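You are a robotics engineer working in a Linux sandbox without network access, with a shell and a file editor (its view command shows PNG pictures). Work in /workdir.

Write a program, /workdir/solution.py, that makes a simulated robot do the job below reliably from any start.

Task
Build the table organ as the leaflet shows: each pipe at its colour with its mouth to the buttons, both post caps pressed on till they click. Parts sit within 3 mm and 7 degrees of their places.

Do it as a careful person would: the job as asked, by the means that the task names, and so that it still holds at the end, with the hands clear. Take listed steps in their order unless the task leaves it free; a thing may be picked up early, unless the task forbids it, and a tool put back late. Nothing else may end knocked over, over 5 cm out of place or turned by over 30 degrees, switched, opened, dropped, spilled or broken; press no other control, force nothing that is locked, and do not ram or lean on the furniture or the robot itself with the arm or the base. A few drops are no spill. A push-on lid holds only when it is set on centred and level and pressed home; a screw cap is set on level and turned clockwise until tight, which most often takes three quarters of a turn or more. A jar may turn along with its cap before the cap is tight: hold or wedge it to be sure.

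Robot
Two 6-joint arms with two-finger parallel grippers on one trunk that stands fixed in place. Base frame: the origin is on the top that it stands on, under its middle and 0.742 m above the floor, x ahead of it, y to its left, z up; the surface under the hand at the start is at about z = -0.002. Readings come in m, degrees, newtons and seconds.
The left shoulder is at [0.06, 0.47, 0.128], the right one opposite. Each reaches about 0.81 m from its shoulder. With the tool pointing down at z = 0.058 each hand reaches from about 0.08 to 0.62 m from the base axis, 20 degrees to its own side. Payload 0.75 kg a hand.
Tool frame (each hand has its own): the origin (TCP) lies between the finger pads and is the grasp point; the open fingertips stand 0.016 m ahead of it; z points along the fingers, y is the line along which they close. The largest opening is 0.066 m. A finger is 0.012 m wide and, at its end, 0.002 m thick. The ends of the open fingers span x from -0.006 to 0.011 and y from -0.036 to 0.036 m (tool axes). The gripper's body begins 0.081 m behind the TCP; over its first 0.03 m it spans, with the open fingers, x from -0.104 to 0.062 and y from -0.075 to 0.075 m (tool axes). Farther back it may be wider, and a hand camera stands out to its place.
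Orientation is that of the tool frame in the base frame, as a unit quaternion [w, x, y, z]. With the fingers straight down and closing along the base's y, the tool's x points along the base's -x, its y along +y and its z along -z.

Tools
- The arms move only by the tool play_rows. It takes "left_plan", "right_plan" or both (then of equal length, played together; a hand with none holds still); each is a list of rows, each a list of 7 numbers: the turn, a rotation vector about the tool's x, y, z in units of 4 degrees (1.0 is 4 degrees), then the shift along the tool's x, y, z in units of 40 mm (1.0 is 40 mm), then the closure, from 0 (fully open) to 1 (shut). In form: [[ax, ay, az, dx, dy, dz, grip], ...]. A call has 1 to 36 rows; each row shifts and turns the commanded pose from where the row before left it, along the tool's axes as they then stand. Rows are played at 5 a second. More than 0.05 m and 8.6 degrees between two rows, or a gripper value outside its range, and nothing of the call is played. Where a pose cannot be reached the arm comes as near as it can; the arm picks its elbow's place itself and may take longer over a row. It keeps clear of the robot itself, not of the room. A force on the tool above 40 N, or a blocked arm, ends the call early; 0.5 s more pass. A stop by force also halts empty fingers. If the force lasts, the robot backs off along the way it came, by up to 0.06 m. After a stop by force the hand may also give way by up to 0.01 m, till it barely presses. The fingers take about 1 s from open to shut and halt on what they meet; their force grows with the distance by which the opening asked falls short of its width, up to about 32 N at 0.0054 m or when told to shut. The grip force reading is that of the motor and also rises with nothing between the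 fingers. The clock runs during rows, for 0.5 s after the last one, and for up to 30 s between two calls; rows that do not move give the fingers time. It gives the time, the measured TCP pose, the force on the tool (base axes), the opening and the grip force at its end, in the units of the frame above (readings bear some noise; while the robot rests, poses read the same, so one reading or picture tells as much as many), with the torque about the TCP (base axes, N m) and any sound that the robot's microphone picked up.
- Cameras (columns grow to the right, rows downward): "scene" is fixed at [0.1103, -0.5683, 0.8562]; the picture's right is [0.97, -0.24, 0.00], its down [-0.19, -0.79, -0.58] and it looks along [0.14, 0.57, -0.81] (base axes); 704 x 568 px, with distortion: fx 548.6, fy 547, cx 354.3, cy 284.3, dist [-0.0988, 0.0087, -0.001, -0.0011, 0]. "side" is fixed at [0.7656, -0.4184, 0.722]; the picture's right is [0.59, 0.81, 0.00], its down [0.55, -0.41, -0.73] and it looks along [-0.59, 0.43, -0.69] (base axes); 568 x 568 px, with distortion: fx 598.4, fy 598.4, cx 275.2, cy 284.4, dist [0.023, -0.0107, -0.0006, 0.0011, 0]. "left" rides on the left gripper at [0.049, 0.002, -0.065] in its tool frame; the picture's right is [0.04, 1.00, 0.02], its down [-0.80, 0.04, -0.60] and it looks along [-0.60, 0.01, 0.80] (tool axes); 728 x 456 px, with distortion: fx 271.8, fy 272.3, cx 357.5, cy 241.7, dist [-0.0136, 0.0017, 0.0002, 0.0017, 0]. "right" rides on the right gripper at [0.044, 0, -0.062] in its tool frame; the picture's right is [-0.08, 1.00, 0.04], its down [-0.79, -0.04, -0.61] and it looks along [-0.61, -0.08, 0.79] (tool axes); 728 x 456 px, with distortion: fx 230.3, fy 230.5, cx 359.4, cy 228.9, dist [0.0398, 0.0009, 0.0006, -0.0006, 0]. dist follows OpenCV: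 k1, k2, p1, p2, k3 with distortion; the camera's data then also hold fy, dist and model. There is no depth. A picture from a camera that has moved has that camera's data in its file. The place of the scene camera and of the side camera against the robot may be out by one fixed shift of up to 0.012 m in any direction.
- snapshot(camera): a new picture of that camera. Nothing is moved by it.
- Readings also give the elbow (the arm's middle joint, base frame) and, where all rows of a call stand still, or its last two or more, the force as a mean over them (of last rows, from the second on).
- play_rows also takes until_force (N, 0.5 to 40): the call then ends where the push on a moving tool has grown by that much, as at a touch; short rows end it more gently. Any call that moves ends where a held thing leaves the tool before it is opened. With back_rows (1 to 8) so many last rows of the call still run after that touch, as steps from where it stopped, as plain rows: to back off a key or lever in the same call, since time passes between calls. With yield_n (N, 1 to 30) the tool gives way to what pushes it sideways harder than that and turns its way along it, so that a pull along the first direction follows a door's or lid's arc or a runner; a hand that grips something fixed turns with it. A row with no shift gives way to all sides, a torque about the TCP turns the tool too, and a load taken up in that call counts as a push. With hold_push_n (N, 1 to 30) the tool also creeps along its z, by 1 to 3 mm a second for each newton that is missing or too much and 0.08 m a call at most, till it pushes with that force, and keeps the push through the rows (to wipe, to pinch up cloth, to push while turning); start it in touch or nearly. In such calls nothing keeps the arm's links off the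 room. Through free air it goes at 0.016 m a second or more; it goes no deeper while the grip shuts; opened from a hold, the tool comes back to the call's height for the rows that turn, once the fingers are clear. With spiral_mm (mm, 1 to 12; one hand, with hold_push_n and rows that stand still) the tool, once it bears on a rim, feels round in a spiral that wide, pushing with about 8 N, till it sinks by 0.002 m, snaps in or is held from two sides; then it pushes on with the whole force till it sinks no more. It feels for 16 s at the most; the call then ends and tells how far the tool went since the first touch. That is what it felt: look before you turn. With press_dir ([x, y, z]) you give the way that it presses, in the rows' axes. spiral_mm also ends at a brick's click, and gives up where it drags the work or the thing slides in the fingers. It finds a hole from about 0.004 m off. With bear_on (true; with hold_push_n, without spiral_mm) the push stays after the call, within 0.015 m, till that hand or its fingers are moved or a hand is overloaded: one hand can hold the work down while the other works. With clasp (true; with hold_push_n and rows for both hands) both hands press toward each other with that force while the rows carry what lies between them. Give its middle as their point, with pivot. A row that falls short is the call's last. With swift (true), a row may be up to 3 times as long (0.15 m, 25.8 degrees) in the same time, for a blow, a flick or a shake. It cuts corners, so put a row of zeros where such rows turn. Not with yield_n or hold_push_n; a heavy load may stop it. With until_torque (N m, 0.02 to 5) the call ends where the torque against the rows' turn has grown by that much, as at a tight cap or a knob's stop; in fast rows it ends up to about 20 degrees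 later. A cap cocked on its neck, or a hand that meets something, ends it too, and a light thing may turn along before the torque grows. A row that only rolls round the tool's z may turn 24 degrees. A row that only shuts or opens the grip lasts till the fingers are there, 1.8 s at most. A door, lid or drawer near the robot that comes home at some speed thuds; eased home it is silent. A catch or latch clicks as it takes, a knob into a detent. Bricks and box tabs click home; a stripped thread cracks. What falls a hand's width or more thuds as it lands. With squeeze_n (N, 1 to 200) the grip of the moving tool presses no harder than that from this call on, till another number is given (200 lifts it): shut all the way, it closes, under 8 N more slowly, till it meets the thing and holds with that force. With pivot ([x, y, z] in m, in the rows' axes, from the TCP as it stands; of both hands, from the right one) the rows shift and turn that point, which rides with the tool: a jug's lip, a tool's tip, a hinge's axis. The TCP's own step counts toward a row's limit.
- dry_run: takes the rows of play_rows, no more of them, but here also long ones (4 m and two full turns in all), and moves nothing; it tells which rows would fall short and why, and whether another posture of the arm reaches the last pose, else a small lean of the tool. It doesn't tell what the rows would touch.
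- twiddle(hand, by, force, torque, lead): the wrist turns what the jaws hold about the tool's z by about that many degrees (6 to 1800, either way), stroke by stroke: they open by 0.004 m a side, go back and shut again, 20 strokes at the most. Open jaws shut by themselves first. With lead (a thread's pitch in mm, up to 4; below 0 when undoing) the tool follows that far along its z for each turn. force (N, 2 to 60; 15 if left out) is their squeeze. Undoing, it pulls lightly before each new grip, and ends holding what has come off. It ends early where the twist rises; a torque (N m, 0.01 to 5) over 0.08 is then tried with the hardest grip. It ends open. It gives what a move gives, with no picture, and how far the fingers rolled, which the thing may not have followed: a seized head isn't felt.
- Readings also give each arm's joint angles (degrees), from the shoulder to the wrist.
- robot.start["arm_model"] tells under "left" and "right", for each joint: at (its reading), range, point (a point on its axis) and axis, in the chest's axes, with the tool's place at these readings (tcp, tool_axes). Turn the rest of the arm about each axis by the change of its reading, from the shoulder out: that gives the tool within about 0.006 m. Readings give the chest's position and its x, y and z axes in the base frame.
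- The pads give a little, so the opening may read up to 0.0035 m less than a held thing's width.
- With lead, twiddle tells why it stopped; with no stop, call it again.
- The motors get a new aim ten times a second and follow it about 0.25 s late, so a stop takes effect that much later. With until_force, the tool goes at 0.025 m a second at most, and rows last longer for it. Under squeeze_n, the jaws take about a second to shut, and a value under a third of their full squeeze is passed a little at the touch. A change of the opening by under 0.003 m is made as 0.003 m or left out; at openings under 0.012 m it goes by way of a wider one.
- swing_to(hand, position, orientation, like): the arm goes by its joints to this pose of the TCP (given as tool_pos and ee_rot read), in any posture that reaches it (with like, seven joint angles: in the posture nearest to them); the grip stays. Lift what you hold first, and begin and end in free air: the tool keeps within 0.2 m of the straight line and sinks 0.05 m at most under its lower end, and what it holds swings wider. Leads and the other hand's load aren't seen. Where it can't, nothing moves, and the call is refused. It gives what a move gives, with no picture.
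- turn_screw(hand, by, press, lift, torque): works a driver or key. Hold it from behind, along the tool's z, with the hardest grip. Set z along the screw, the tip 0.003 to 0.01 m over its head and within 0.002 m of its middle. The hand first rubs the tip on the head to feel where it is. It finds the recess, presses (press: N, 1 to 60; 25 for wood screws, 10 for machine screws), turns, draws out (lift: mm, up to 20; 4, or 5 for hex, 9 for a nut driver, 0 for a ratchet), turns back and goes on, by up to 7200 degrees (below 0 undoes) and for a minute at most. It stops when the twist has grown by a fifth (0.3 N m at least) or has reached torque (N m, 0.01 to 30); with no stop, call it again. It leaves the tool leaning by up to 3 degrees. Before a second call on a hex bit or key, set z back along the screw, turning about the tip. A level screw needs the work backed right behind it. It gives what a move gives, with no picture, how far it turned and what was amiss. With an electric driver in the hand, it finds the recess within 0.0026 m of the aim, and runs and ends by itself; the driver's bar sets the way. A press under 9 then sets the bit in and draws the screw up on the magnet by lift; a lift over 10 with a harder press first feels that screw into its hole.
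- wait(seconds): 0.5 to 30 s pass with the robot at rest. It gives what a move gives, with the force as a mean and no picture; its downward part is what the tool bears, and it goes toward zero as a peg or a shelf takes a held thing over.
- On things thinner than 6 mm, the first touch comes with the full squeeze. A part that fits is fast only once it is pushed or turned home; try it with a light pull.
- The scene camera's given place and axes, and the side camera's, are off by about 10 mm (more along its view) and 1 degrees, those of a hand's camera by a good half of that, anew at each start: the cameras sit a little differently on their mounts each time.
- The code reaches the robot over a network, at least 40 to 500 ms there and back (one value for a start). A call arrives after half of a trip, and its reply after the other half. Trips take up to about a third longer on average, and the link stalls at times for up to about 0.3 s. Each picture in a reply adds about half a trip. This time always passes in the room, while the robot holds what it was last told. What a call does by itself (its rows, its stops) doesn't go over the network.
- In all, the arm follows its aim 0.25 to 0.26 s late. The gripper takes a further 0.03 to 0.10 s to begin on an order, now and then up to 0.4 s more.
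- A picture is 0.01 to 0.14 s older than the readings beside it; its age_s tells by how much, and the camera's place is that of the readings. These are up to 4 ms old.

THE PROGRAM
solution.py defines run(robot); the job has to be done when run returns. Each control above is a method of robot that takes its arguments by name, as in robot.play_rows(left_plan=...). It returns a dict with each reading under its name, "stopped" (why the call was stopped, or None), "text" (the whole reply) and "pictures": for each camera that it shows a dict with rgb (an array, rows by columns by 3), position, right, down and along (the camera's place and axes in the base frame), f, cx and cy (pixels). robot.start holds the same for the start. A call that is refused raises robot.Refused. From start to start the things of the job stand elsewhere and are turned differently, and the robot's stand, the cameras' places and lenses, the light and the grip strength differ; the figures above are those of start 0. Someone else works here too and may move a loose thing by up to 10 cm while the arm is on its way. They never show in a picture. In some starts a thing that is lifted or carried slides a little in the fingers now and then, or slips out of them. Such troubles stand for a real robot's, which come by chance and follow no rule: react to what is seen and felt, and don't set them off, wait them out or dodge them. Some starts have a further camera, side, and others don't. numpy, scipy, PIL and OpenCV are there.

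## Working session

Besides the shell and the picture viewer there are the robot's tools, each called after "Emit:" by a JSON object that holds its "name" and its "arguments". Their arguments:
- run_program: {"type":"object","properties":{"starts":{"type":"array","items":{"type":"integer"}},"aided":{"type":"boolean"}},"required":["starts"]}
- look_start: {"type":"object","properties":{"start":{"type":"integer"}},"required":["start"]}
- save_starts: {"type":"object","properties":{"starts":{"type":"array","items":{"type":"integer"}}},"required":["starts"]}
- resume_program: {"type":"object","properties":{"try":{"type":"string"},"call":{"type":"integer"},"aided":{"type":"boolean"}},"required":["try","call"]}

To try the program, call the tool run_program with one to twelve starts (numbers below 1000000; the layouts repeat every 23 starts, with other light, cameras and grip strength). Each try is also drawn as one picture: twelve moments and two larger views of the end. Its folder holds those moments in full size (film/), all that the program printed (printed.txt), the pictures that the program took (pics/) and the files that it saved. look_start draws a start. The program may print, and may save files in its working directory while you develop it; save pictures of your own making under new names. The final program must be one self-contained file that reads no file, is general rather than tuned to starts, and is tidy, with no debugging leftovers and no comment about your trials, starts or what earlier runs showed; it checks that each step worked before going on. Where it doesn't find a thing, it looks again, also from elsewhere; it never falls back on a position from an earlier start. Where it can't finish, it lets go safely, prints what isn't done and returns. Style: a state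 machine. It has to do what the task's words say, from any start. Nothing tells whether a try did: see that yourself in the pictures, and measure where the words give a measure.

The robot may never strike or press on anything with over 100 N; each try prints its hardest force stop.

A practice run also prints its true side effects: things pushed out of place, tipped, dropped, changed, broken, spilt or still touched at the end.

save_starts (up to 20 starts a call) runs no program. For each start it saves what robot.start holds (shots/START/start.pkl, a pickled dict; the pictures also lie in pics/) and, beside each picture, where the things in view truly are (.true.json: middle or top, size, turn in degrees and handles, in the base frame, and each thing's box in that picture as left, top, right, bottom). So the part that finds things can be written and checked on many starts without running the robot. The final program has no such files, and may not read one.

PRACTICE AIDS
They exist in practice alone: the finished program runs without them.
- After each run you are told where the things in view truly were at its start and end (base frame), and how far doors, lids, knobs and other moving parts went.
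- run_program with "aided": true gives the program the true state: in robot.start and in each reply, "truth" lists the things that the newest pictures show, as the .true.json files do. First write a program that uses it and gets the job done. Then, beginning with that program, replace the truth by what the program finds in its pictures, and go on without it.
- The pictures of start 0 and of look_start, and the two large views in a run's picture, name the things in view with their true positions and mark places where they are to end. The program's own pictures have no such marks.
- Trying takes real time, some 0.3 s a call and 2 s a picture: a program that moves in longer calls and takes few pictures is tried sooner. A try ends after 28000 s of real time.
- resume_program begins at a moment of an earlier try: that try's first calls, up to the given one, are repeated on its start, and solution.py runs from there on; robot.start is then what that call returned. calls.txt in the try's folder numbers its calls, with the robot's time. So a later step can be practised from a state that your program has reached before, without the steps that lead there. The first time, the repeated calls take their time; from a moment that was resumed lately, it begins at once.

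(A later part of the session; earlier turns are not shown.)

Emit:
{"name": "run_program", "arguments": {"starts": [46,50,53,54,55,56,58,59,60,61,62,63], "aided": true}}

```text
start 46: the program ran to its end; ended at 1862 s after 916 calls; force stops 0; side effects: none; picture: runs/025_start46/film.png
truly, at the start (base frame, m): pipe rack middle [0.191, -0.02, 0.017], turned 97.0 degrees; red tipped pipe middle [0.405, -0.258, 0.093], turned 1.0 degrees; organ button middle [0.257, 0.171, 0.023], turned 63.0 degrees; orange tipped pipe middle [0.353, 0.232, 0.085], turned -168.0 degrees; organ button middle [0.293, 0.224, 0.023], turned 120.0 degrees; yellow tipped pipe middle [0.41, -0.309, 0.078], turned -168.0 degrees; organ button middle [0.267, 0.297, 0.023], turned 39.0 degrees; green tipped pipe middle [0.359, 0.181, 0.074], turned 96.0 degrees; organ button middle [0.216, 0.301, 0.023], turned 67.0 degrees; teal tipped pipe middle [0.415, -0.359, 0.068], turned 96.0 degrees; organ button middle [0.323, -0.183, 0.023], turned 158.0 degrees; blue tipped pipe middle [0.343, 0.334, 0.063], turned 96.0 degrees; organ button middle [0.28, -0.235, 0.023], turned -154.0 degrees; purple tipped pipe middle [0.348, 0.283, 0.058], turned 0.0 degrees; organ button middle [0.283, -0.329, 0.023], turned -65.0 degrees; white tipped pipe middle [0.393, -0.178, 0.055], turned 92.0 degrees
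truly, at the end (base frame, m): pipe rack middle [0.345, -0.021, 0.103], turned 96.0 degrees; red tipped pipe middle [0.336, 0.072, 0.124], turned -84.0 degrees; organ button middle [0.274, 0.039, 0.05], turned -12.0 degrees; orange tipped pipe middle [0.339, 0.046, 0.115], turned -84.0 degrees; organ button middle [0.271, 0.066, 0.05], turned 45.0 degrees; yellow tipped pipe middle [0.341, 0.019, 0.109], turned -84.0 degrees; organ button middle [0.276, 0.012, 0.05], turned -36.0 degrees; green tipped pipe middle [0.344, -0.008, 0.105], turned -84.0 degrees; organ button middle [0.279, -0.014, 0.05], turned -112.0 degrees; teal tipped pipe middle [0.346, -0.035, 0.098], turned -84.0 degrees; organ button middle [0.289, -0.122, 0.05], turned 142.0 degrees; blue tipped pipe middle [0.349, -0.062, 0.093], turned -84.0 degrees; organ button middle [0.285, -0.068, 0.05], turned -79.0 degrees; purple tipped pipe middle [0.352, -0.088, 0.088], turned -84.0 degrees; organ button middle [0.282, -0.042, 0.05], turned 145.0 degrees; white tipped pipe middle [0.354, -0.115, 0.086], turned -85.0 degrees
Setback: the fingers missed the brass cap
The organ is built.

start 50: the program ran to its end; ended at 1838 s after 918 calls; force stops 0; side effects: none; picture: runs/025_start50/film.png
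truly, at the start (base frame, m): pipe rack middle [0.23, -0.034, 0.012], turned 102.0 degrees; red tipped pipe middle [0.353, 0.288, 0.089], turned 102.0 degrees; organ button middle [0.308, 0.21, 0.018], turned -56.0 degrees; orange tipped pipe middle [0.462, -0.251, 0.08], turned -84.0 degrees; organ button middle [0.262, 0.216, 0.018], turned -173.0 degrees; yellow tipped pipe middle [0.483, -0.352, 0.074], turned 102.0 degrees; organ button middle [0.295, 0.26, 0.018], turned 78.0 degrees; green tipped pipe middle [0.452, -0.2, 0.07], turned 102.0 degrees; organ button middle [0.272, 0.329, 0.018], turned 119.0 degrees; teal tipped pipe middle [0.343, 0.338, 0.063], turned -163.0 degrees; organ button middle [0.352, -0.197, 0.018], turned 176.0 degrees; blue tipped pipe middle [0.473, -0.302, 0.058], turned 102.0 degrees; organ button middle [0.396, -0.254, 0.018], turned 125.0 degrees; purple tipped pipe middle [0.363, 0.237, 0.053], turned 6.0 degrees; organ button middle [0.429, -0.348, 0.018], turned -34.0 degrees; white tipped pipe middle [0.373, 0.186, 0.05], turned 108.0 degrees
truly, at the end (base frame, m): pipe rack middle [0.379, -0.014, 0.098], turned 102.0 degrees; red tipped pipe middle [0.359, 0.078, 0.12], turned -78.0 degrees; organ button middle [0.301, 0.039, 0.045], turned -99.0 degrees; orange tipped pipe middle [0.365, 0.052, 0.111], turned -78.0 degrees; organ button middle [0.311, -0.015, 0.045], turned 133.0 degrees; yellow tipped pipe middle [0.371, 0.026, 0.105], turned -78.0 degrees; organ button middle [0.306, 0.012, 0.045], turned 5.0 degrees; green tipped pipe middle [0.376, -0.001, 0.101], turned -78.0 degrees; organ button middle [0.295, 0.065, 0.045], turned -16.0 degrees; teal tipped pipe middle [0.381, -0.028, 0.094], turned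 -78.0 degrees; organ button middle [0.328, -0.095, 0.045], turned 57.0 degrees; blue tipped pipe middle [0.387, -0.055, 0.089], turned -78.0 degrees; organ button middle [0.317, -0.041, 0.045], turned 35.0 degrees; purple tipped pipe middle [0.392, -0.081, 0.084], turned -78.0 degrees; organ button middle [0.322, -0.068, 0.045], turned 25.0 degrees; white tipped pipe middle [0.398, -0.108, 0.081], turned -80.0 degrees
Setback: the brass cap was not seen in its place
The organ is built.

start 53: the program ran to its end; ended at 1971 s after 905 calls; force stops 0; side effects: none; picture: runs/025_start53/film.png
truly, at the start (base frame, m): pipe rack middle [0.242, 0.017, 0.011], turned 91.0 degrees; red tipped pipe middle [0.437, -0.248, 0.092], turned -88.0 degrees; organ button middle [0.34, 0.207, 0.017], turned 155.0 degrees; orange tipped pipe middle [0.42, 0.274, 0.083], turned -82.0 degrees; organ button middle [0.361, 0.25, 0.017], turned -124.0 degrees; yellow tipped pipe middle [0.422, 0.219, 0.075], turned -178.0 degrees; organ button middle [0.31, 0.324, 0.017], turned -147.0 degrees; green tipped pipe middle [0.441, -0.356, 0.071], turned 8.0 degrees; organ button middle [0.311, 0.419, 0.017], turned 60.0 degrees; teal tipped pipe middle [0.439, -0.302, 0.065], turned 92.0 degrees; organ button middle [0.346, -0.194, 0.017], turned -171.0 degrees; blue tipped pipe middle [0.436, -0.194, 0.059], turned -93.0 degrees; organ button middle [0.376, -0.263, 0.017], turned -89.0 degrees; purple tipped pipe middle [0.419, 0.328, 0.054], turned 176.0 degrees; organ button middle [0.362, -0.297, 0.017], turned 86.0 degrees; white tipped pipe middle [0.417, 0.382, 0.051], turned 92.0 degrees
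truly, at the end (base frame, m): pipe rack middle [0.393, 0.011, 0.102], turned 91.0 degrees; red tipped pipe middle [0.39, 0.11, 0.124], turned -89.0 degrees; organ button middle [0.322, 0.08, 0.046], turned -86.0 degrees; orange tipped pipe middle [0.391, 0.081, 0.115], turned -89.0 degrees; organ button middle [0.323, 0.052, 0.046], turned 26.0 degrees; yellow tipped pipe middle [0.391, 0.053, 0.108], turned -89.0 degrees; organ button middle [0.323, 0.023, 0.046], turned 3.0 degrees; green tipped pipe middle [0.392, 0.025, 0.104], turned -89.0 degrees; organ button middle [0.322, 0.109, 0.046], turned -29.0 degrees; teal tipped pipe middle [0.393, -0.004, 0.097], turned -89.0 degrees; organ button middle [0.326, -0.091, 0.046], turned 70.0 degrees; blue tipped pipe middle [0.393, -0.033, 0.092], turned -89.0 degrees; organ button middle [0.325, -0.034, 0.046], turned -45.0 degrees; purple tipped pipe middle [0.394, -0.061, 0.086], turned -91.0 degrees; organ button middle [0.324, -0.006, 0.046], turned -153.0 degrees; white tipped pipe middle [0.395, -0.09, 0.084], turned -89.0 degrees
Setback: the brass cap was not seen in its place
Setback: the left arm was stopped: stopped in row 5 (left hand): the held thing left the tool; the commanded pose is now the measured one
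The organ is built.

start 54: the program ran to its end; ended at 1906 s after 934 calls; force stops 0; side effects: none; picture: runs/025_start54/film.png
truly, at the start (base frame, m): pipe rack middle [0.258, 0.084, 0.017], turned 94.0 degrees; red tipped pipe middle [0.464, -0.156, 0.095], turned -86.0 degrees; organ button middle [0.38, 0.305, 0.023], turned 168.0 degrees; orange tipped pipe middle [0.429, 0.4, 0.086], turned -88.0 degrees; organ button middle [0.345, 0.36, 0.023], turned 28.0 degrees; yellow tipped pipe middle [0.436, 0.295, 0.079], turned 94.0 degrees; organ button middle [0.324, 0.393, 0.023], turned 2.0 degrees; green tipped pipe middle [0.426, 0.452, 0.076], turned 94.0 degrees; organ button middle [0.305, 0.515, 0.016], turned 164.0 degrees; teal tipped pipe middle [0.471, -0.26, 0.069], turned 94.0 degrees; organ button middle [0.373, -0.09, 0.023], turned -7.0 degrees; blue tipped pipe middle [0.432, 0.348, 0.064], turned 178.0 degrees; organ button middle [0.425, -0.159, 0.023], turned -154.0 degrees; purple tipped pipe middle [0.468, -0.208, 0.058], turned 94.0 degrees; organ button middle [0.332, -0.211, 0.023], turned -143.0 degrees; white tipped pipe middle [0.461, -0.103, 0.056], turned 94.0 degrees
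truly, at the end (base frame, m): pipe rack middle [0.414, 0.096, 0.105], turned -85.0 degrees; red tipped pipe middle [0.405, 0.191, 0.127], turned -85.0 degrees; organ button middle [0.342, 0.158, 0.051], turned -56.0 degrees; orange tipped pipe middle [0.407, 0.164, 0.118], turned -85.0 degrees; organ button middle [0.344, 0.131, 0.051], turned 147.0 degrees; yellow tipped pipe middle [0.41, 0.137, 0.111], turned -85.0 degrees; organ button middle [0.346, 0.103, 0.051], turned 137.0 degrees; green tipped pipe middle [0.413, 0.109, 0.107], turned -85.0 degrees; organ button middle [0.339, 0.186, 0.051], turned -1.0 degrees; teal tipped pipe middle [0.414, 0.081, 0.1], turned -85.0 degrees; organ button middle [0.355, -0.007, 0.051], turned -53.0 degrees; blue tipped pipe middle [0.417, 0.054, 0.095], turned -85.0 degrees; organ button middle [0.353, 0.02, 0.051], turned -92.0 degrees; purple tipped pipe middle [0.42, 0.027, 0.09], turned -85.0 degrees; organ button middle [0.348, 0.075, 0.051], turned -66.0 degrees; white tipped pipe middle [0.422, -0.001, 0.087], turned -85.0 degrees
Setback: the left arm was stopped: stopped in row 1 (right hand): the held thing left the tool; the commanded pose is now the measured one
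Setback: the white button was not seen in its place
The organ is built.

start 55: the program ran to its end; ended at 1982 s after 882 calls; force stops 0; side effects: none; picture: runs/025_start55/film.png
truly, at the start (base frame, m): pipe rack middle [0.228, 0.002, 0.014], turned 92.0 degrees; red tipped pipe middle [0.42, 0.188, 0.092], turned 90.0 degrees; organ button middle [0.37, 0.226, 0.02], turned -160.0 degrees; orange tipped pipe middle [0.422, -0.267, 0.083], turned 90.0 degrees; organ button middle [0.315, 0.24, 0.02], turned -78.0 degrees; yellow tipped pipe middle [0.42, 0.293, 0.076], turned -84.0 degrees; organ button middle [0.35, 0.323, 0.02], turned 85.0 degrees; green tipped pipe middle [0.42, 0.346, 0.072], turned 90.0 degrees; organ button middle [0.468, 0.418, 0.012], turned -68.0 degrees; teal tipped pipe middle [0.422, -0.319, 0.066], turned 174.0 degrees; organ button middle [0.368, -0.236, 0.02], turned -86.0 degrees; blue tipped pipe middle [0.422, -0.214, 0.061], turned 90.0 degrees; organ button middle [0.294, -0.269, 0.02], turned -165.0 degrees; purple tipped pipe middle [0.422, -0.372, 0.055], turned -6.0 degrees; organ button middle [0.339, -0.329, 0.02], turned -130.0 degrees; white tipped pipe middle [0.42, 0.241, 0.053], turned 6.0 degrees
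truly, at the end (base frame, m): pipe rack middle [0.39, -0.011, 0.102], turned 90.0 degrees; red tipped pipe middle [0.39, 0.085, 0.124], turned -90.0 degrees; organ button middle [0.323, 0.058, 0.048], turned -68.0 degrees; orange tipped pipe middle [0.39, 0.058, 0.115], turned -90.0 degrees; organ button middle [0.324, 0.002, 0.048], turned -138.0 degrees; yellow tipped pipe middle [0.39, 0.03, 0.108], turned -90.0 degrees; organ button middle [0.323, 0.03, 0.048], turned -35.0 degrees; green tipped pipe middle [0.39, 0.003, 0.104], turned -90.0 degrees; organ button middle [0.323, 0.085, 0.048], turned -131.0 degrees; teal tipped pipe middle [0.39, -0.025, 0.097], turned -90.0 degrees; organ button middle [0.324, -0.081, 0.048], turned -174.0 degrees; blue tipped pipe middle [0.39, -0.053, 0.092], turned -89.0 degrees; organ button middle [0.323, -0.026, 0.048], turned -100.0 degrees; purple tipped pipe middle [0.391, -0.081, 0.087], turned -90.0 degrees; organ button middle [0.324, -0.053, 0.048], turned -40.0 degrees; white tipped pipe middle [0.39, -0.109, 0.084], turned -90.0 degrees
The organ is built.

start 56: the program ran to its end; ended at 1693 s after 883 calls; force stops 0; side effects: none; picture: runs/025_start56/film.png
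truly, at the start (base frame, m): pipe rack middle [0.248, -0.045, 0.016], turned 92.0 degrees; red tipped pipe middle [0.447, -0.293, 0.095], turned 93.0 degrees; organ button middle [0.314, 0.154, 0.023], turned 89.0 degrees; orange tipped pipe middle [0.413, 0.265, 0.086], turned 2.0 degrees; organ button middle [0.259, 0.205, 0.023], turned 8.0 degrees; yellow tipped pipe middle [0.416, 0.213, 0.079], turned -175.0 degrees; organ button middle [0.379, 0.246, 0.023], turned -166.0 degrees; green tipped pipe middle [0.419, 0.16, 0.075], turned 88.0 degrees; organ button middle [0.375, 0.325, 0.023], turned -175.0 degrees; teal tipped pipe middle [0.444, -0.241, 0.069], turned 93.0 degrees; organ button middle [0.364, -0.265, 0.023], turned 149.0 degrees; blue tipped pipe middle [0.454, -0.398, 0.063], turned 93.0 degrees; organ button middle [0.342, -0.3, 0.023], turned -114.0 degrees; purple tipped pipe middle [0.41, 0.318, 0.058], turned 9.0 degrees; organ button middle [0.382, -0.298, 0.023], turned 132.0 degrees; white tipped pipe middle [0.45, -0.346, 0.055], turned 99.0 degrees
truly, at the end (base frame, m): pipe rack middle [0.398, -0.042, 0.104], turned 94.0 degrees; red tipped pipe middle [0.391, 0.055, 0.126], turned -86.0 degrees; organ button middle [0.328, -0.006, 0.05], turned -180.0 degrees; orange tipped pipe middle [0.393, 0.027, 0.118], turned -86.0 degrees; organ button middle [0.33, -0.033, 0.05], turned -37.0 degrees; yellow tipped pipe middle [0.395, -0.001, 0.111], turned -86.0 degrees; organ button middle [0.326, 0.022, 0.05], turned 179.0 degrees; green tipped pipe middle [0.397, -0.028, 0.107], turned -86.0 degrees; organ button middle [0.324, 0.05, 0.05], turned -175.0 degrees; teal tipped pipe middle [0.399, -0.056, 0.1], turned -86.0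 degrees; organ button middle [0.336, -0.116, 0.05], turned 29.0 degrees; blue tipped pipe middle [0.401, -0.083, 0.095], turned -86.0 degrees; organ button middle [0.332, -0.061, 0.05], turned -54.0 degrees; purple tipped pipe middle [0.403, -0.111, 0.09], turned -86.0 degrees; organ button middle [0.334, -0.089, 0.05], turned -22.0 degrees; white tipped pipe middle [0.404, -0.138, 0.087], turned -86.0 degrees
The organ is built.

start 58: the program ran to its end; ended at 1679 s after 889 calls; force stops 0; side effects: none; picture: runs/025_start58/film.png
truly, at the start (base frame, m): pipe rack middle [0.269, 0.016, 0.013], turned 89.0 degrees; red tipped pipe middle [0.459, -0.336, 0.091], turned 88.0 degrees; organ button middle [0.36, 0.22, 0.019], turned 37.0 degrees; orange tipped pipe middle [0.466, 0.376, 0.082], turned 89.0 degrees; organ button middle [0.36, 0.273, 0.019], turned -91.0 degrees; yellow tipped pipe middle [0.46, -0.284, 0.076], turned -96.0 degrees; organ button middle [0.318, 0.344, 0.019], turned -71.0 degrees; green tipped pipe middle [0.465, 0.324, 0.072], turned -96.0 degrees; organ button middle [0.388, 0.408, 0.019], turned 59.0 degrees; teal tipped pipe middle [0.461, -0.18, 0.065], turned 89.0 degrees; organ button middle [0.338, -0.144, 0.019], turned 12.0 degrees; blue tipped pipe middle [0.465, 0.272, 0.06], turned 89.0 degrees; organ button middle [0.356, -0.231, 0.019], turned -54.0 degrees; purple tipped pipe middle [0.464, 0.219, 0.055], turned 89.0 degrees; organ button middle [0.337, -0.284, 0.019], turned -26.0 degrees; white tipped pipe middle [0.46, -0.232, 0.052], turned 174.0 degrees
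truly, at the end (base frame, m): pipe rack middle [0.431, 0.023, 0.101], turned 90.0 degrees; red tipped pipe middle [0.432, 0.12, 0.123], turned -90.0 degrees; organ button middle [0.365, 0.093, 0.047], turned 158.0 degrees; orange tipped pipe middle [0.432, 0.092, 0.114], turned -90.0 degrees; organ button middle [0.366, 0.066, 0.047], turned 180.0 degrees; yellow tipped pipe middle [0.432, 0.065, 0.107], turned -90.0 degrees; organ button middle [0.365, 0.038, 0.047], turned -161.0 degrees; green tipped pipe middle [0.432, 0.037, 0.103], turned -90.0 degrees; organ button middle [0.366, 0.12, 0.047], turned 104.0 degrees; teal tipped pipe middle [0.432, 0.01, 0.096], turned -90.0 degrees; organ button middle [0.365, -0.073, 0.047], turned -6.0 degrees; blue tipped pipe middle [0.432, -0.018, 0.091], turned -90.0 degrees; organ button middle [0.365, -0.018, 0.047], turned -7.0 degrees; purple tipped pipe middle [0.431, -0.045, 0.086], turned -90.0 degrees; organ button middle [0.365, 0.01, 0.047], turned -115.0 degrees; white tipped pipe middle [0.431, -0.073, 0.083], turned -90.0 degrees
The organ is built.

start 59: the program ran to its end; ended at 1818 s after 888 calls; force stops 0; side effects: none; picture: runs/025_start59/film.png
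truly, at the start (base frame, m): pipe rack middle [0.267, 0.023, 0.017], turned 92.0 degrees; red tipped pipe middle [0.45, -0.279, 0.095], turned -89.0 degrees; organ button middle [0.399, 0.198, 0.023], turned 95.0 degrees; orange tipped pipe middle [0.449, -0.226, 0.086], turned -5.0 degrees; organ button middle [0.321, 0.267, 0.023], turned -42.0 degrees; yellow tipped pipe middle [0.45, -0.331, 0.079], turned -83.0 degrees; organ button middle [0.372, 0.282, 0.023], turned 147.0 degrees; green tipped pipe middle [0.445, 0.226, 0.076], turned 91.0 degrees; organ button middle [0.388, 0.405, 0.023], turned -28.0 degrees; teal tipped pipe middle [0.449, -0.174, 0.069], turned -95.0 degrees; organ button middle [0.348, -0.152, 0.023], turned 0.0 degrees; blue tipped pipe middle [0.444, 0.33, 0.064], turned 0.0 degrees; organ button middle [0.373, -0.266, 0.023], turned -31.0 degrees; purple tipped pipe middle [0.444, 0.383, 0.059], turned 4.0 degrees; organ button middle [0.416, -0.31, 0.023], turned -54.0 degrees; white tipped pipe middle [0.445, 0.278, 0.056], turned 180.0 degrees
truly, at the end (base frame, m): pipe rack middle [0.409, 0.028, 0.105], turned 90.0 degrees; red tipped pipe middle [0.41, 0.125, 0.127], turned -90.0 degrees; organ button middle [0.344, 0.125, 0.051], turned 141.0 degrees; orange tipped pipe middle [0.41, 0.097, 0.118], turned -90.0 degrees; organ button middle [0.343, 0.042, 0.051], turned -87.0 degrees; yellow tipped pipe middle [0.41, 0.07, 0.111], turned -90.0 degrees; organ button middle [0.343, 0.07, 0.051], turned -93.0 degrees; green tipped pipe middle [0.41, 0.042, 0.107], turned -90.0 degrees; organ button middle [0.343, 0.098, 0.051], turned 153.0 degrees; teal tipped pipe middle [0.409, 0.015, 0.1], turned -90.0 degrees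; organ button middle [0.343, -0.013, 0.051], turned -73.0 degrees; blue tipped pipe middle [0.41, -0.013, 0.095], turned -90.0 degrees; organ button middle [0.343, 0.015, 0.051], turned 104.0 degrees; purple tipped pipe middle [0.409, -0.041, 0.09], turned -90.0 degrees; organ button middle [0.343, -0.04, 0.051], turned 5.0 degrees; white tipped pipe middle [0.409, -0.068, 0.087], turned -90.0 degrees
Setback: no way was found to bring the white button to its seat
Setback: no way was found to bring the white button to its seat
The organ is built.

start 60: the program ran to its end; ended at 1736 s after 924 calls; force stops 0; side effects: none; picture: runs/025_start60/film.png
truly, at the start (base frame, m): pipe rack middle [0.246, 0.002, 0.019], turned 88.0 degrees; red tipped pipe middle [0.409, -0.263, 0.097], turned 85.0 degrees; organ button middle [0.376, 0.196, 0.025], turned -47.0 degrees; orange tipped pipe middle [0.4, -0.368, 0.088], turned 85.0 degrees; organ button middle [0.414, 0.221, 0.025], turned 159.0 degrees; yellow tipped pipe middle [0.464, 0.348, 0.081], turned -1.0 degrees; organ button middle [0.403, 0.274, 0.025], turned -167.0 degrees; green tipped pipe middle [0.405, -0.315, 0.077], turned 85.0 degrees; organ button middle [0.406, 0.369, 0.025], turned -46.0 degrees; teal tipped pipe middle [0.459, 0.295, 0.071], turned 85.0 degrees; organ button middle [0.382, -0.223, 0.025], turned 163.0 degrees; blue tipped pipe middle [0.45, 0.19, 0.065], turned 88.0 degrees; organ button middle [0.325, -0.27, 0.025], turned -174.0 degrees; purple tipped pipe middle [0.414, -0.21, 0.06], turned 178.0 degrees; organ button middle [0.38, -0.279, 0.025], turned 65.0 degrees; white tipped pipe middle [0.455, 0.243, 0.058], turned -89.0 degrees
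truly, at the end (base frame, m): pipe rack middle [0.4, -0.008, 0.107], turned 85.0 degrees; red tipped pipe middle [0.408, 0.088, 0.129], turned -95.0 degrees; organ button middle [0.337, 0.038, 0.053], turned 43.0 degrees; orange tipped pipe middle [0.406, 0.06, 0.12], turned -95.0 degrees; organ button middle [0.339, 0.066, 0.053], turned 161.0 degrees; yellow tipped pipe middle [0.404, 0.033, 0.113], turned -95.0 degrees; organ button middle [0.335, 0.011, 0.053], turned 134.0 degrees; green tipped pipe middle [0.401, 0.005, 0.109], turned -95.0 degrees; organ button middle [0.341, 0.094, 0.053], turned -30.0 degrees; teal tipped pipe middle [0.399, -0.023, 0.102], turned -95.0 degrees; organ button middle [0.327, -0.073, 0.053], turned 164.0 degrees; blue tipped pipe middle [0.397, -0.05, 0.097], turned -95.0 degrees; organ button middle [0.332, -0.017, 0.053], turned 52.0 degrees; purple tipped pipe middle [0.395, -0.078, 0.092], turned -95.0 degrees; organ button middle [0.33, -0.045, 0.053], turned 80.0 degrees; white tipped pipe middle [0.392, -0.105, 0.089], turned -95.0 degrees
The organ is built.

start 61: the program ran to its end; ended at 2528 s after 1049 calls; force stops 1, the hardest at 40 N; side effects: none; picture: runs/025_start61/film.png
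truly, at the start (base frame, m): pipe rack middle [0.252, -0.045, 0.011], turned 86.0 degrees; red tipped pipe middle [0.421, -0.303, 0.087], turned 1.0 degrees; organ button middle [0.369, 0.169, 0.017], turned 57.0 degrees; orange tipped pipe middle [0.415, -0.405, 0.078], turned 86.0 degrees; organ button middle [0.42, 0.214, 0.017], turned -42.0 degrees; yellow tipped pipe middle [0.451, 0.137, 0.072], turned 86.0 degrees; organ button middle [0.356, 0.246, 0.017], turned -94.0 degrees; green tipped pipe middle [0.458, 0.239, 0.068], turned 86.0 degrees; organ button middle [0.318, 0.322, 0.017], turned 37.0 degrees; teal tipped pipe middle [0.418, -0.354, 0.061], turned -2.0 degrees; organ button middle [0.349, -0.245, 0.017], turned 81.0 degrees; blue tipped pipe middle [0.454, 0.188, 0.056], turned 86.0 degrees; organ button middle [0.384, -0.286, 0.017], turned -145.0 degrees; purple tipped pipe middle [0.461, 0.29, 0.051], turned 179.0 degrees; organ button middle [0.36, -0.368, 0.017], turned 23.0 degrees; white tipped pipe middle [0.425, -0.252, 0.049], turned 2.0 degrees
truly, at the end (base frame, m): pipe rack middle [0.405, -0.052, 0.096], turned 87.0 degrees; red tipped pipe middle [0.41, 0.042, 0.118], turned -93.0 degrees; organ button middle [0.343, -0.008, 0.044], turned 164.0 degrees; orange tipped pipe middle [0.409, 0.015, 0.109], turned -93.0 degrees; organ button middle [0.346, 0.046, 0.044], turned -117.0 degrees; yellow tipped pipe middle [0.407, -0.011, 0.102], turned -93.0 degrees; organ button middle [0.341, -0.035, 0.044], turned 55.0 degrees; green tipped pipe middle [0.406, -0.039, 0.098], turned -93.0 degrees; organ button middle [0.344, 0.019, 0.044], turned 158.0 degrees; teal tipped pipe middle [0.405, -0.065, 0.092], turned -93.0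 degrees; organ button middle [0.34, -0.062, 0.044], turned -24.0 degrees; blue tipped pipe middle [0.403, -0.092, 0.087], turned -93.0 degrees; organ button middle [0.338, -0.089, 0.044], turned -128.0 degrees; purple tipped pipe middle [0.401, -0.119, 0.082], turned -93.0 degrees; organ button middle [0.335, -0.143, 0.044], turned -86.0 degrees; white tipped pipe middle [0.4, -0.146, 0.079], turned -93.0 degrees
Setback: the white button could not be made out at its seat
Setback: the white button could not be made out at its seat
Setback: the white button could not be made out at its seat
Setback: the white button could not be made out at its seat
Setback: the white button was not seen in its place
Setback: the right arm was stopped: stopped in row 1 (right hand): the force on the tool passed its limit at 40 N (the readings are from after the stop); the commanded pose is now the measured one
The organ is built.

start 62: the program ran to its end; ended at 2168 s after 881 calls; force stops 0; side effects: none; picture: runs/025_start62/film.png
truly, at the start (base frame, m): pipe rack middle [0.235, -0.024, 0.013], turned 94.0 degrees; red tipped pipe middle [0.462, -0.262, 0.093], turned -79.0 degrees; organ button middle [0.323, 0.175, 0.019], turned -157.0 degrees; orange tipped pipe middle [0.375, 0.197, 0.084], turned -75.0 degrees; organ button middle [0.237, 0.192, 0.019], turned -112.0 degrees; yellow tipped pipe middle [0.354, 0.303, 0.077], turned -84.0 degrees; organ button middle [0.283, 0.274, 0.019], turned 151.0 degrees; green tipped pipe middle [0.482, -0.368, 0.073], turned 101.0 degrees; organ button middle [0.281, 0.323, 0.019], turned -153.0 degrees; teal tipped pipe middle [0.472, -0.315, 0.066], turned 106.0 degrees; organ button middle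 [0.346, -0.229, 0.019], turned -47.0 degrees; blue tipped pipe middle [0.344, 0.357, 0.061], turned 101.0 degrees; organ button middle [0.319, -0.262, 0.019], turned 84.0 degrees; purple tipped pipe middle [0.364, 0.25, 0.055], turned 12.0 degrees; organ button middle [0.402, -0.352, 0.019], turned 60.0 degrees; white tipped pipe middle [0.452, -0.209, 0.053], turned 101.0 degrees
truly, at the end (base frame, m): pipe rack middle [0.382, -0.01, 0.103], turned 100.0 degrees; red tipped pipe middle [0.365, 0.088, 0.126], turned -80.0 degrees; organ button middle [0.297, 0.077, 0.048], turned -158.0 degrees; orange tipped pipe middle [0.37, 0.06, 0.117], turned -80.0 degrees; organ button middle [0.312, -0.008, 0.048], turned -157.0 degrees; yellow tipped pipe middle [0.375, 0.032, 0.11], turned -80.0 degrees; organ button middle [0.307, 0.02, 0.048], turned 60.0 degrees; green tipped pipe middle [0.38, 0.004, 0.105], turned -80.0 degrees; organ button middle [0.302, 0.048, 0.048], turned 117.0 degrees; teal tipped pipe middle [0.385, -0.024, 0.099], turned -80.0 degrees; organ button middle [0.327, -0.092, 0.048], turned -167.0 degrees; blue tipped pipe middle [0.389, -0.052, 0.093], turned -80.0 degrees; organ button middle [0.317, -0.036, 0.048], turned -36.0 degrees; purple tipped pipe middle [0.394, -0.081, 0.088], turned -80.0 degrees; organ button middle [0.322, -0.064, 0.048], turned 150.0 degrees; white tipped pipe middle [0.399, -0.109, 0.085], turned -80.0 degrees
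The organ is built.

start 63: the program ran to its end; ended at 4501 s after 1755 calls; force stops 0; side effects: none; picture: runs/025_start63/film.png
truly, at the start (base frame, m): pipe rack middle [0.227, -0.028, 0.014], turned 99.0 degrees; red tipped pipe middle [0.473, -0.311, 0.096], turned 99.0 degrees; organ button middle [0.347, 0.171, 0.021], turned -71.0 degrees; orange tipped pipe middle [0.481, -0.365, 0.086], turned 99.0 degrees; organ button middle [0.311, 0.249, 0.021], turned -31.0 degrees; yellow tipped pipe middle [0.392, 0.209, 0.079], turned -75.0 degrees; organ button middle [0.229, 0.28, 0.021], turned -89.0 degrees; green tipped pipe middle [0.366, 0.371, 0.075], turned -75.0 degrees; organ button middle [0.302, 0.354, 0.021], turned 24.0 degrees; teal tipped pipe middle [0.456, -0.203, 0.068], turned 105.0 degrees; organ button middle [0.43, -0.173, 0.021], turned -134.0 degrees; blue tipped pipe middle [0.464, -0.257, 0.063], turned -177.0 degrees; organ button middle [0.4, -0.24, 0.021], turned 175.0 degrees; purple tipped pipe middle [0.383, 0.263, 0.057], turned 15.0 degrees; organ button middle [0.405, -0.33, 0.021], turned -48.0 degrees; white tipped pipe middle [0.375, 0.317, 0.055], turned 99.0 degrees
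truly, at the end (base frame, m): pipe rack middle [0.401, 0.01, 0.09], turned 98.0 degrees; red tipped pipe middle [0.488, -0.301, 0.095], turned 100.0 degrees; organ button middle [0.35, 0.171, 0.021], turned -70.0 degrees; orange tipped pipe middle [0.496, -0.356, 0.086], turned 100.0 degrees; organ button middle [0.313, 0.249, 0.021], turned -30.0 degrees; yellow tipped pipe middle [0.394, 0.21, 0.079], turned -74.0 degrees; organ button middle [0.231, 0.279, 0.021], turned -88.0 degrees; green tipped pipe middle [0.367, 0.371, 0.075], turned -74.0 degrees; organ button middle [0.303, 0.353, 0.021], turned 24.0 degrees; teal tipped pipe middle [0.463, -0.202, 0.068], turned 105.0 degrees; organ button middle [0.437, -0.172, 0.021], turned -134.0 degrees; blue tipped pipe middle [0.472, -0.256, 0.063], turned -176.0 degrees; organ button middle [0.408, -0.239, 0.021], turned 176.0 degrees; purple tipped pipe middle [0.385, 0.264, 0.057], turned 16.0 degrees; organ button middle [0.414, -0.329, 0.021], turned -47.0 degrees; white tipped pipe middle [0.376, 0.317, 0.055], turned 100.0 degrees
Setback: the dark rack has shifted in the fingers
Setback: the dark rack was not found
Setback: the dark rack was not found
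Setback: the dark rack was not found
Setback: the dark rack was not found
Setback: the dark rack was not found
Setback: the dark rack was not found
Setback: the dark rack was not found
Setback: the dark rack cannot be taken where it is
Setback: the dark rack was not found
Setback: the dark rack was not found
ttr(self.robot, control)(**arguments)
                 ~~~~~~~~~~~~~~~~~~~~~~~~~~~~^^^^^^^^^^^^^
  File "solution.py", line 2447, in call
    if Rec.t>globals().get('TMAX',1e9): raise RuntimeError('time up')
                                        ^^^^^^^^^^^^^^^^^^^^^^^^^^^^^
RuntimeError: time up
```

```bash
cd /workdir && ls && ls src && wc -l src/* && ls runs 2>/dev/null | tail -15; cat sb; cat lg
```

```text
build.py
dev
exp
lg
lib.py
mont.py
pics
py
runs
sb
shots
solution.py
src
start0
tmp
10_geometry.py
20_arm.py
30_kit.py
40_paths.py
50_view.py
55_calibration.py
60_fit.py
65_find.py
70_crew.py
75_plan.py
80_hands.py
90_job.py
   157 src/10_geometry.py
   336 src/20_arm.py
   393 src/30_kit.py
    87 src/40_paths.py
   195 src/50_view.py
   116 src/55_calibration.py
    75 src/60_fit.py
   210 src/65_find.py
   104 src/70_crew.py
   218 src/75_plan.py
   241 src/80_hands.py
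   271 src/90_job.py
  2403 total
024_start29
024_start31
024_start48
025_start46
025_start50
025_start53
025_start54
025_start55
025_start56
025_start58
025_start59
025_start60
025_start61
025_start62
025_start63
#!/bin/bash
# sb run... : setbacks only
for r in "$@"; do echo "== $r $(tail -1 runs/$r/log.txt | awk '{print $1,$2,$4,$5}') $(tail -1 runs/$r/printed.txt)"; grep -E "SETBACK|DROP|Error" runs/$r/log.txt | awk '{$2="";$3="";print}' | cut -c1-120; grep STOPPED runs/$r/log.txt | grep -v "it sank" | awk '{$2="";$3="";print}' | cut -c1-160; done
#!/bin/bash
# lg run from to [pattern to drop]
awk -v a=${2:-0} -v b=${3:-99999} '$1>=a && $1<=b' runs/$1/log.txt | grep -Ev "${4:-travel|  sight}" | sed -E 's/^ *([0-9]+) +[0-9.]+ /\1 /; s/  +/ /g; s/\[ /[/g; s/ \]/]/g; s/([0-9]\.[0-9])[0-9]([] ])/\1\2/g' | cut -c1-170
```

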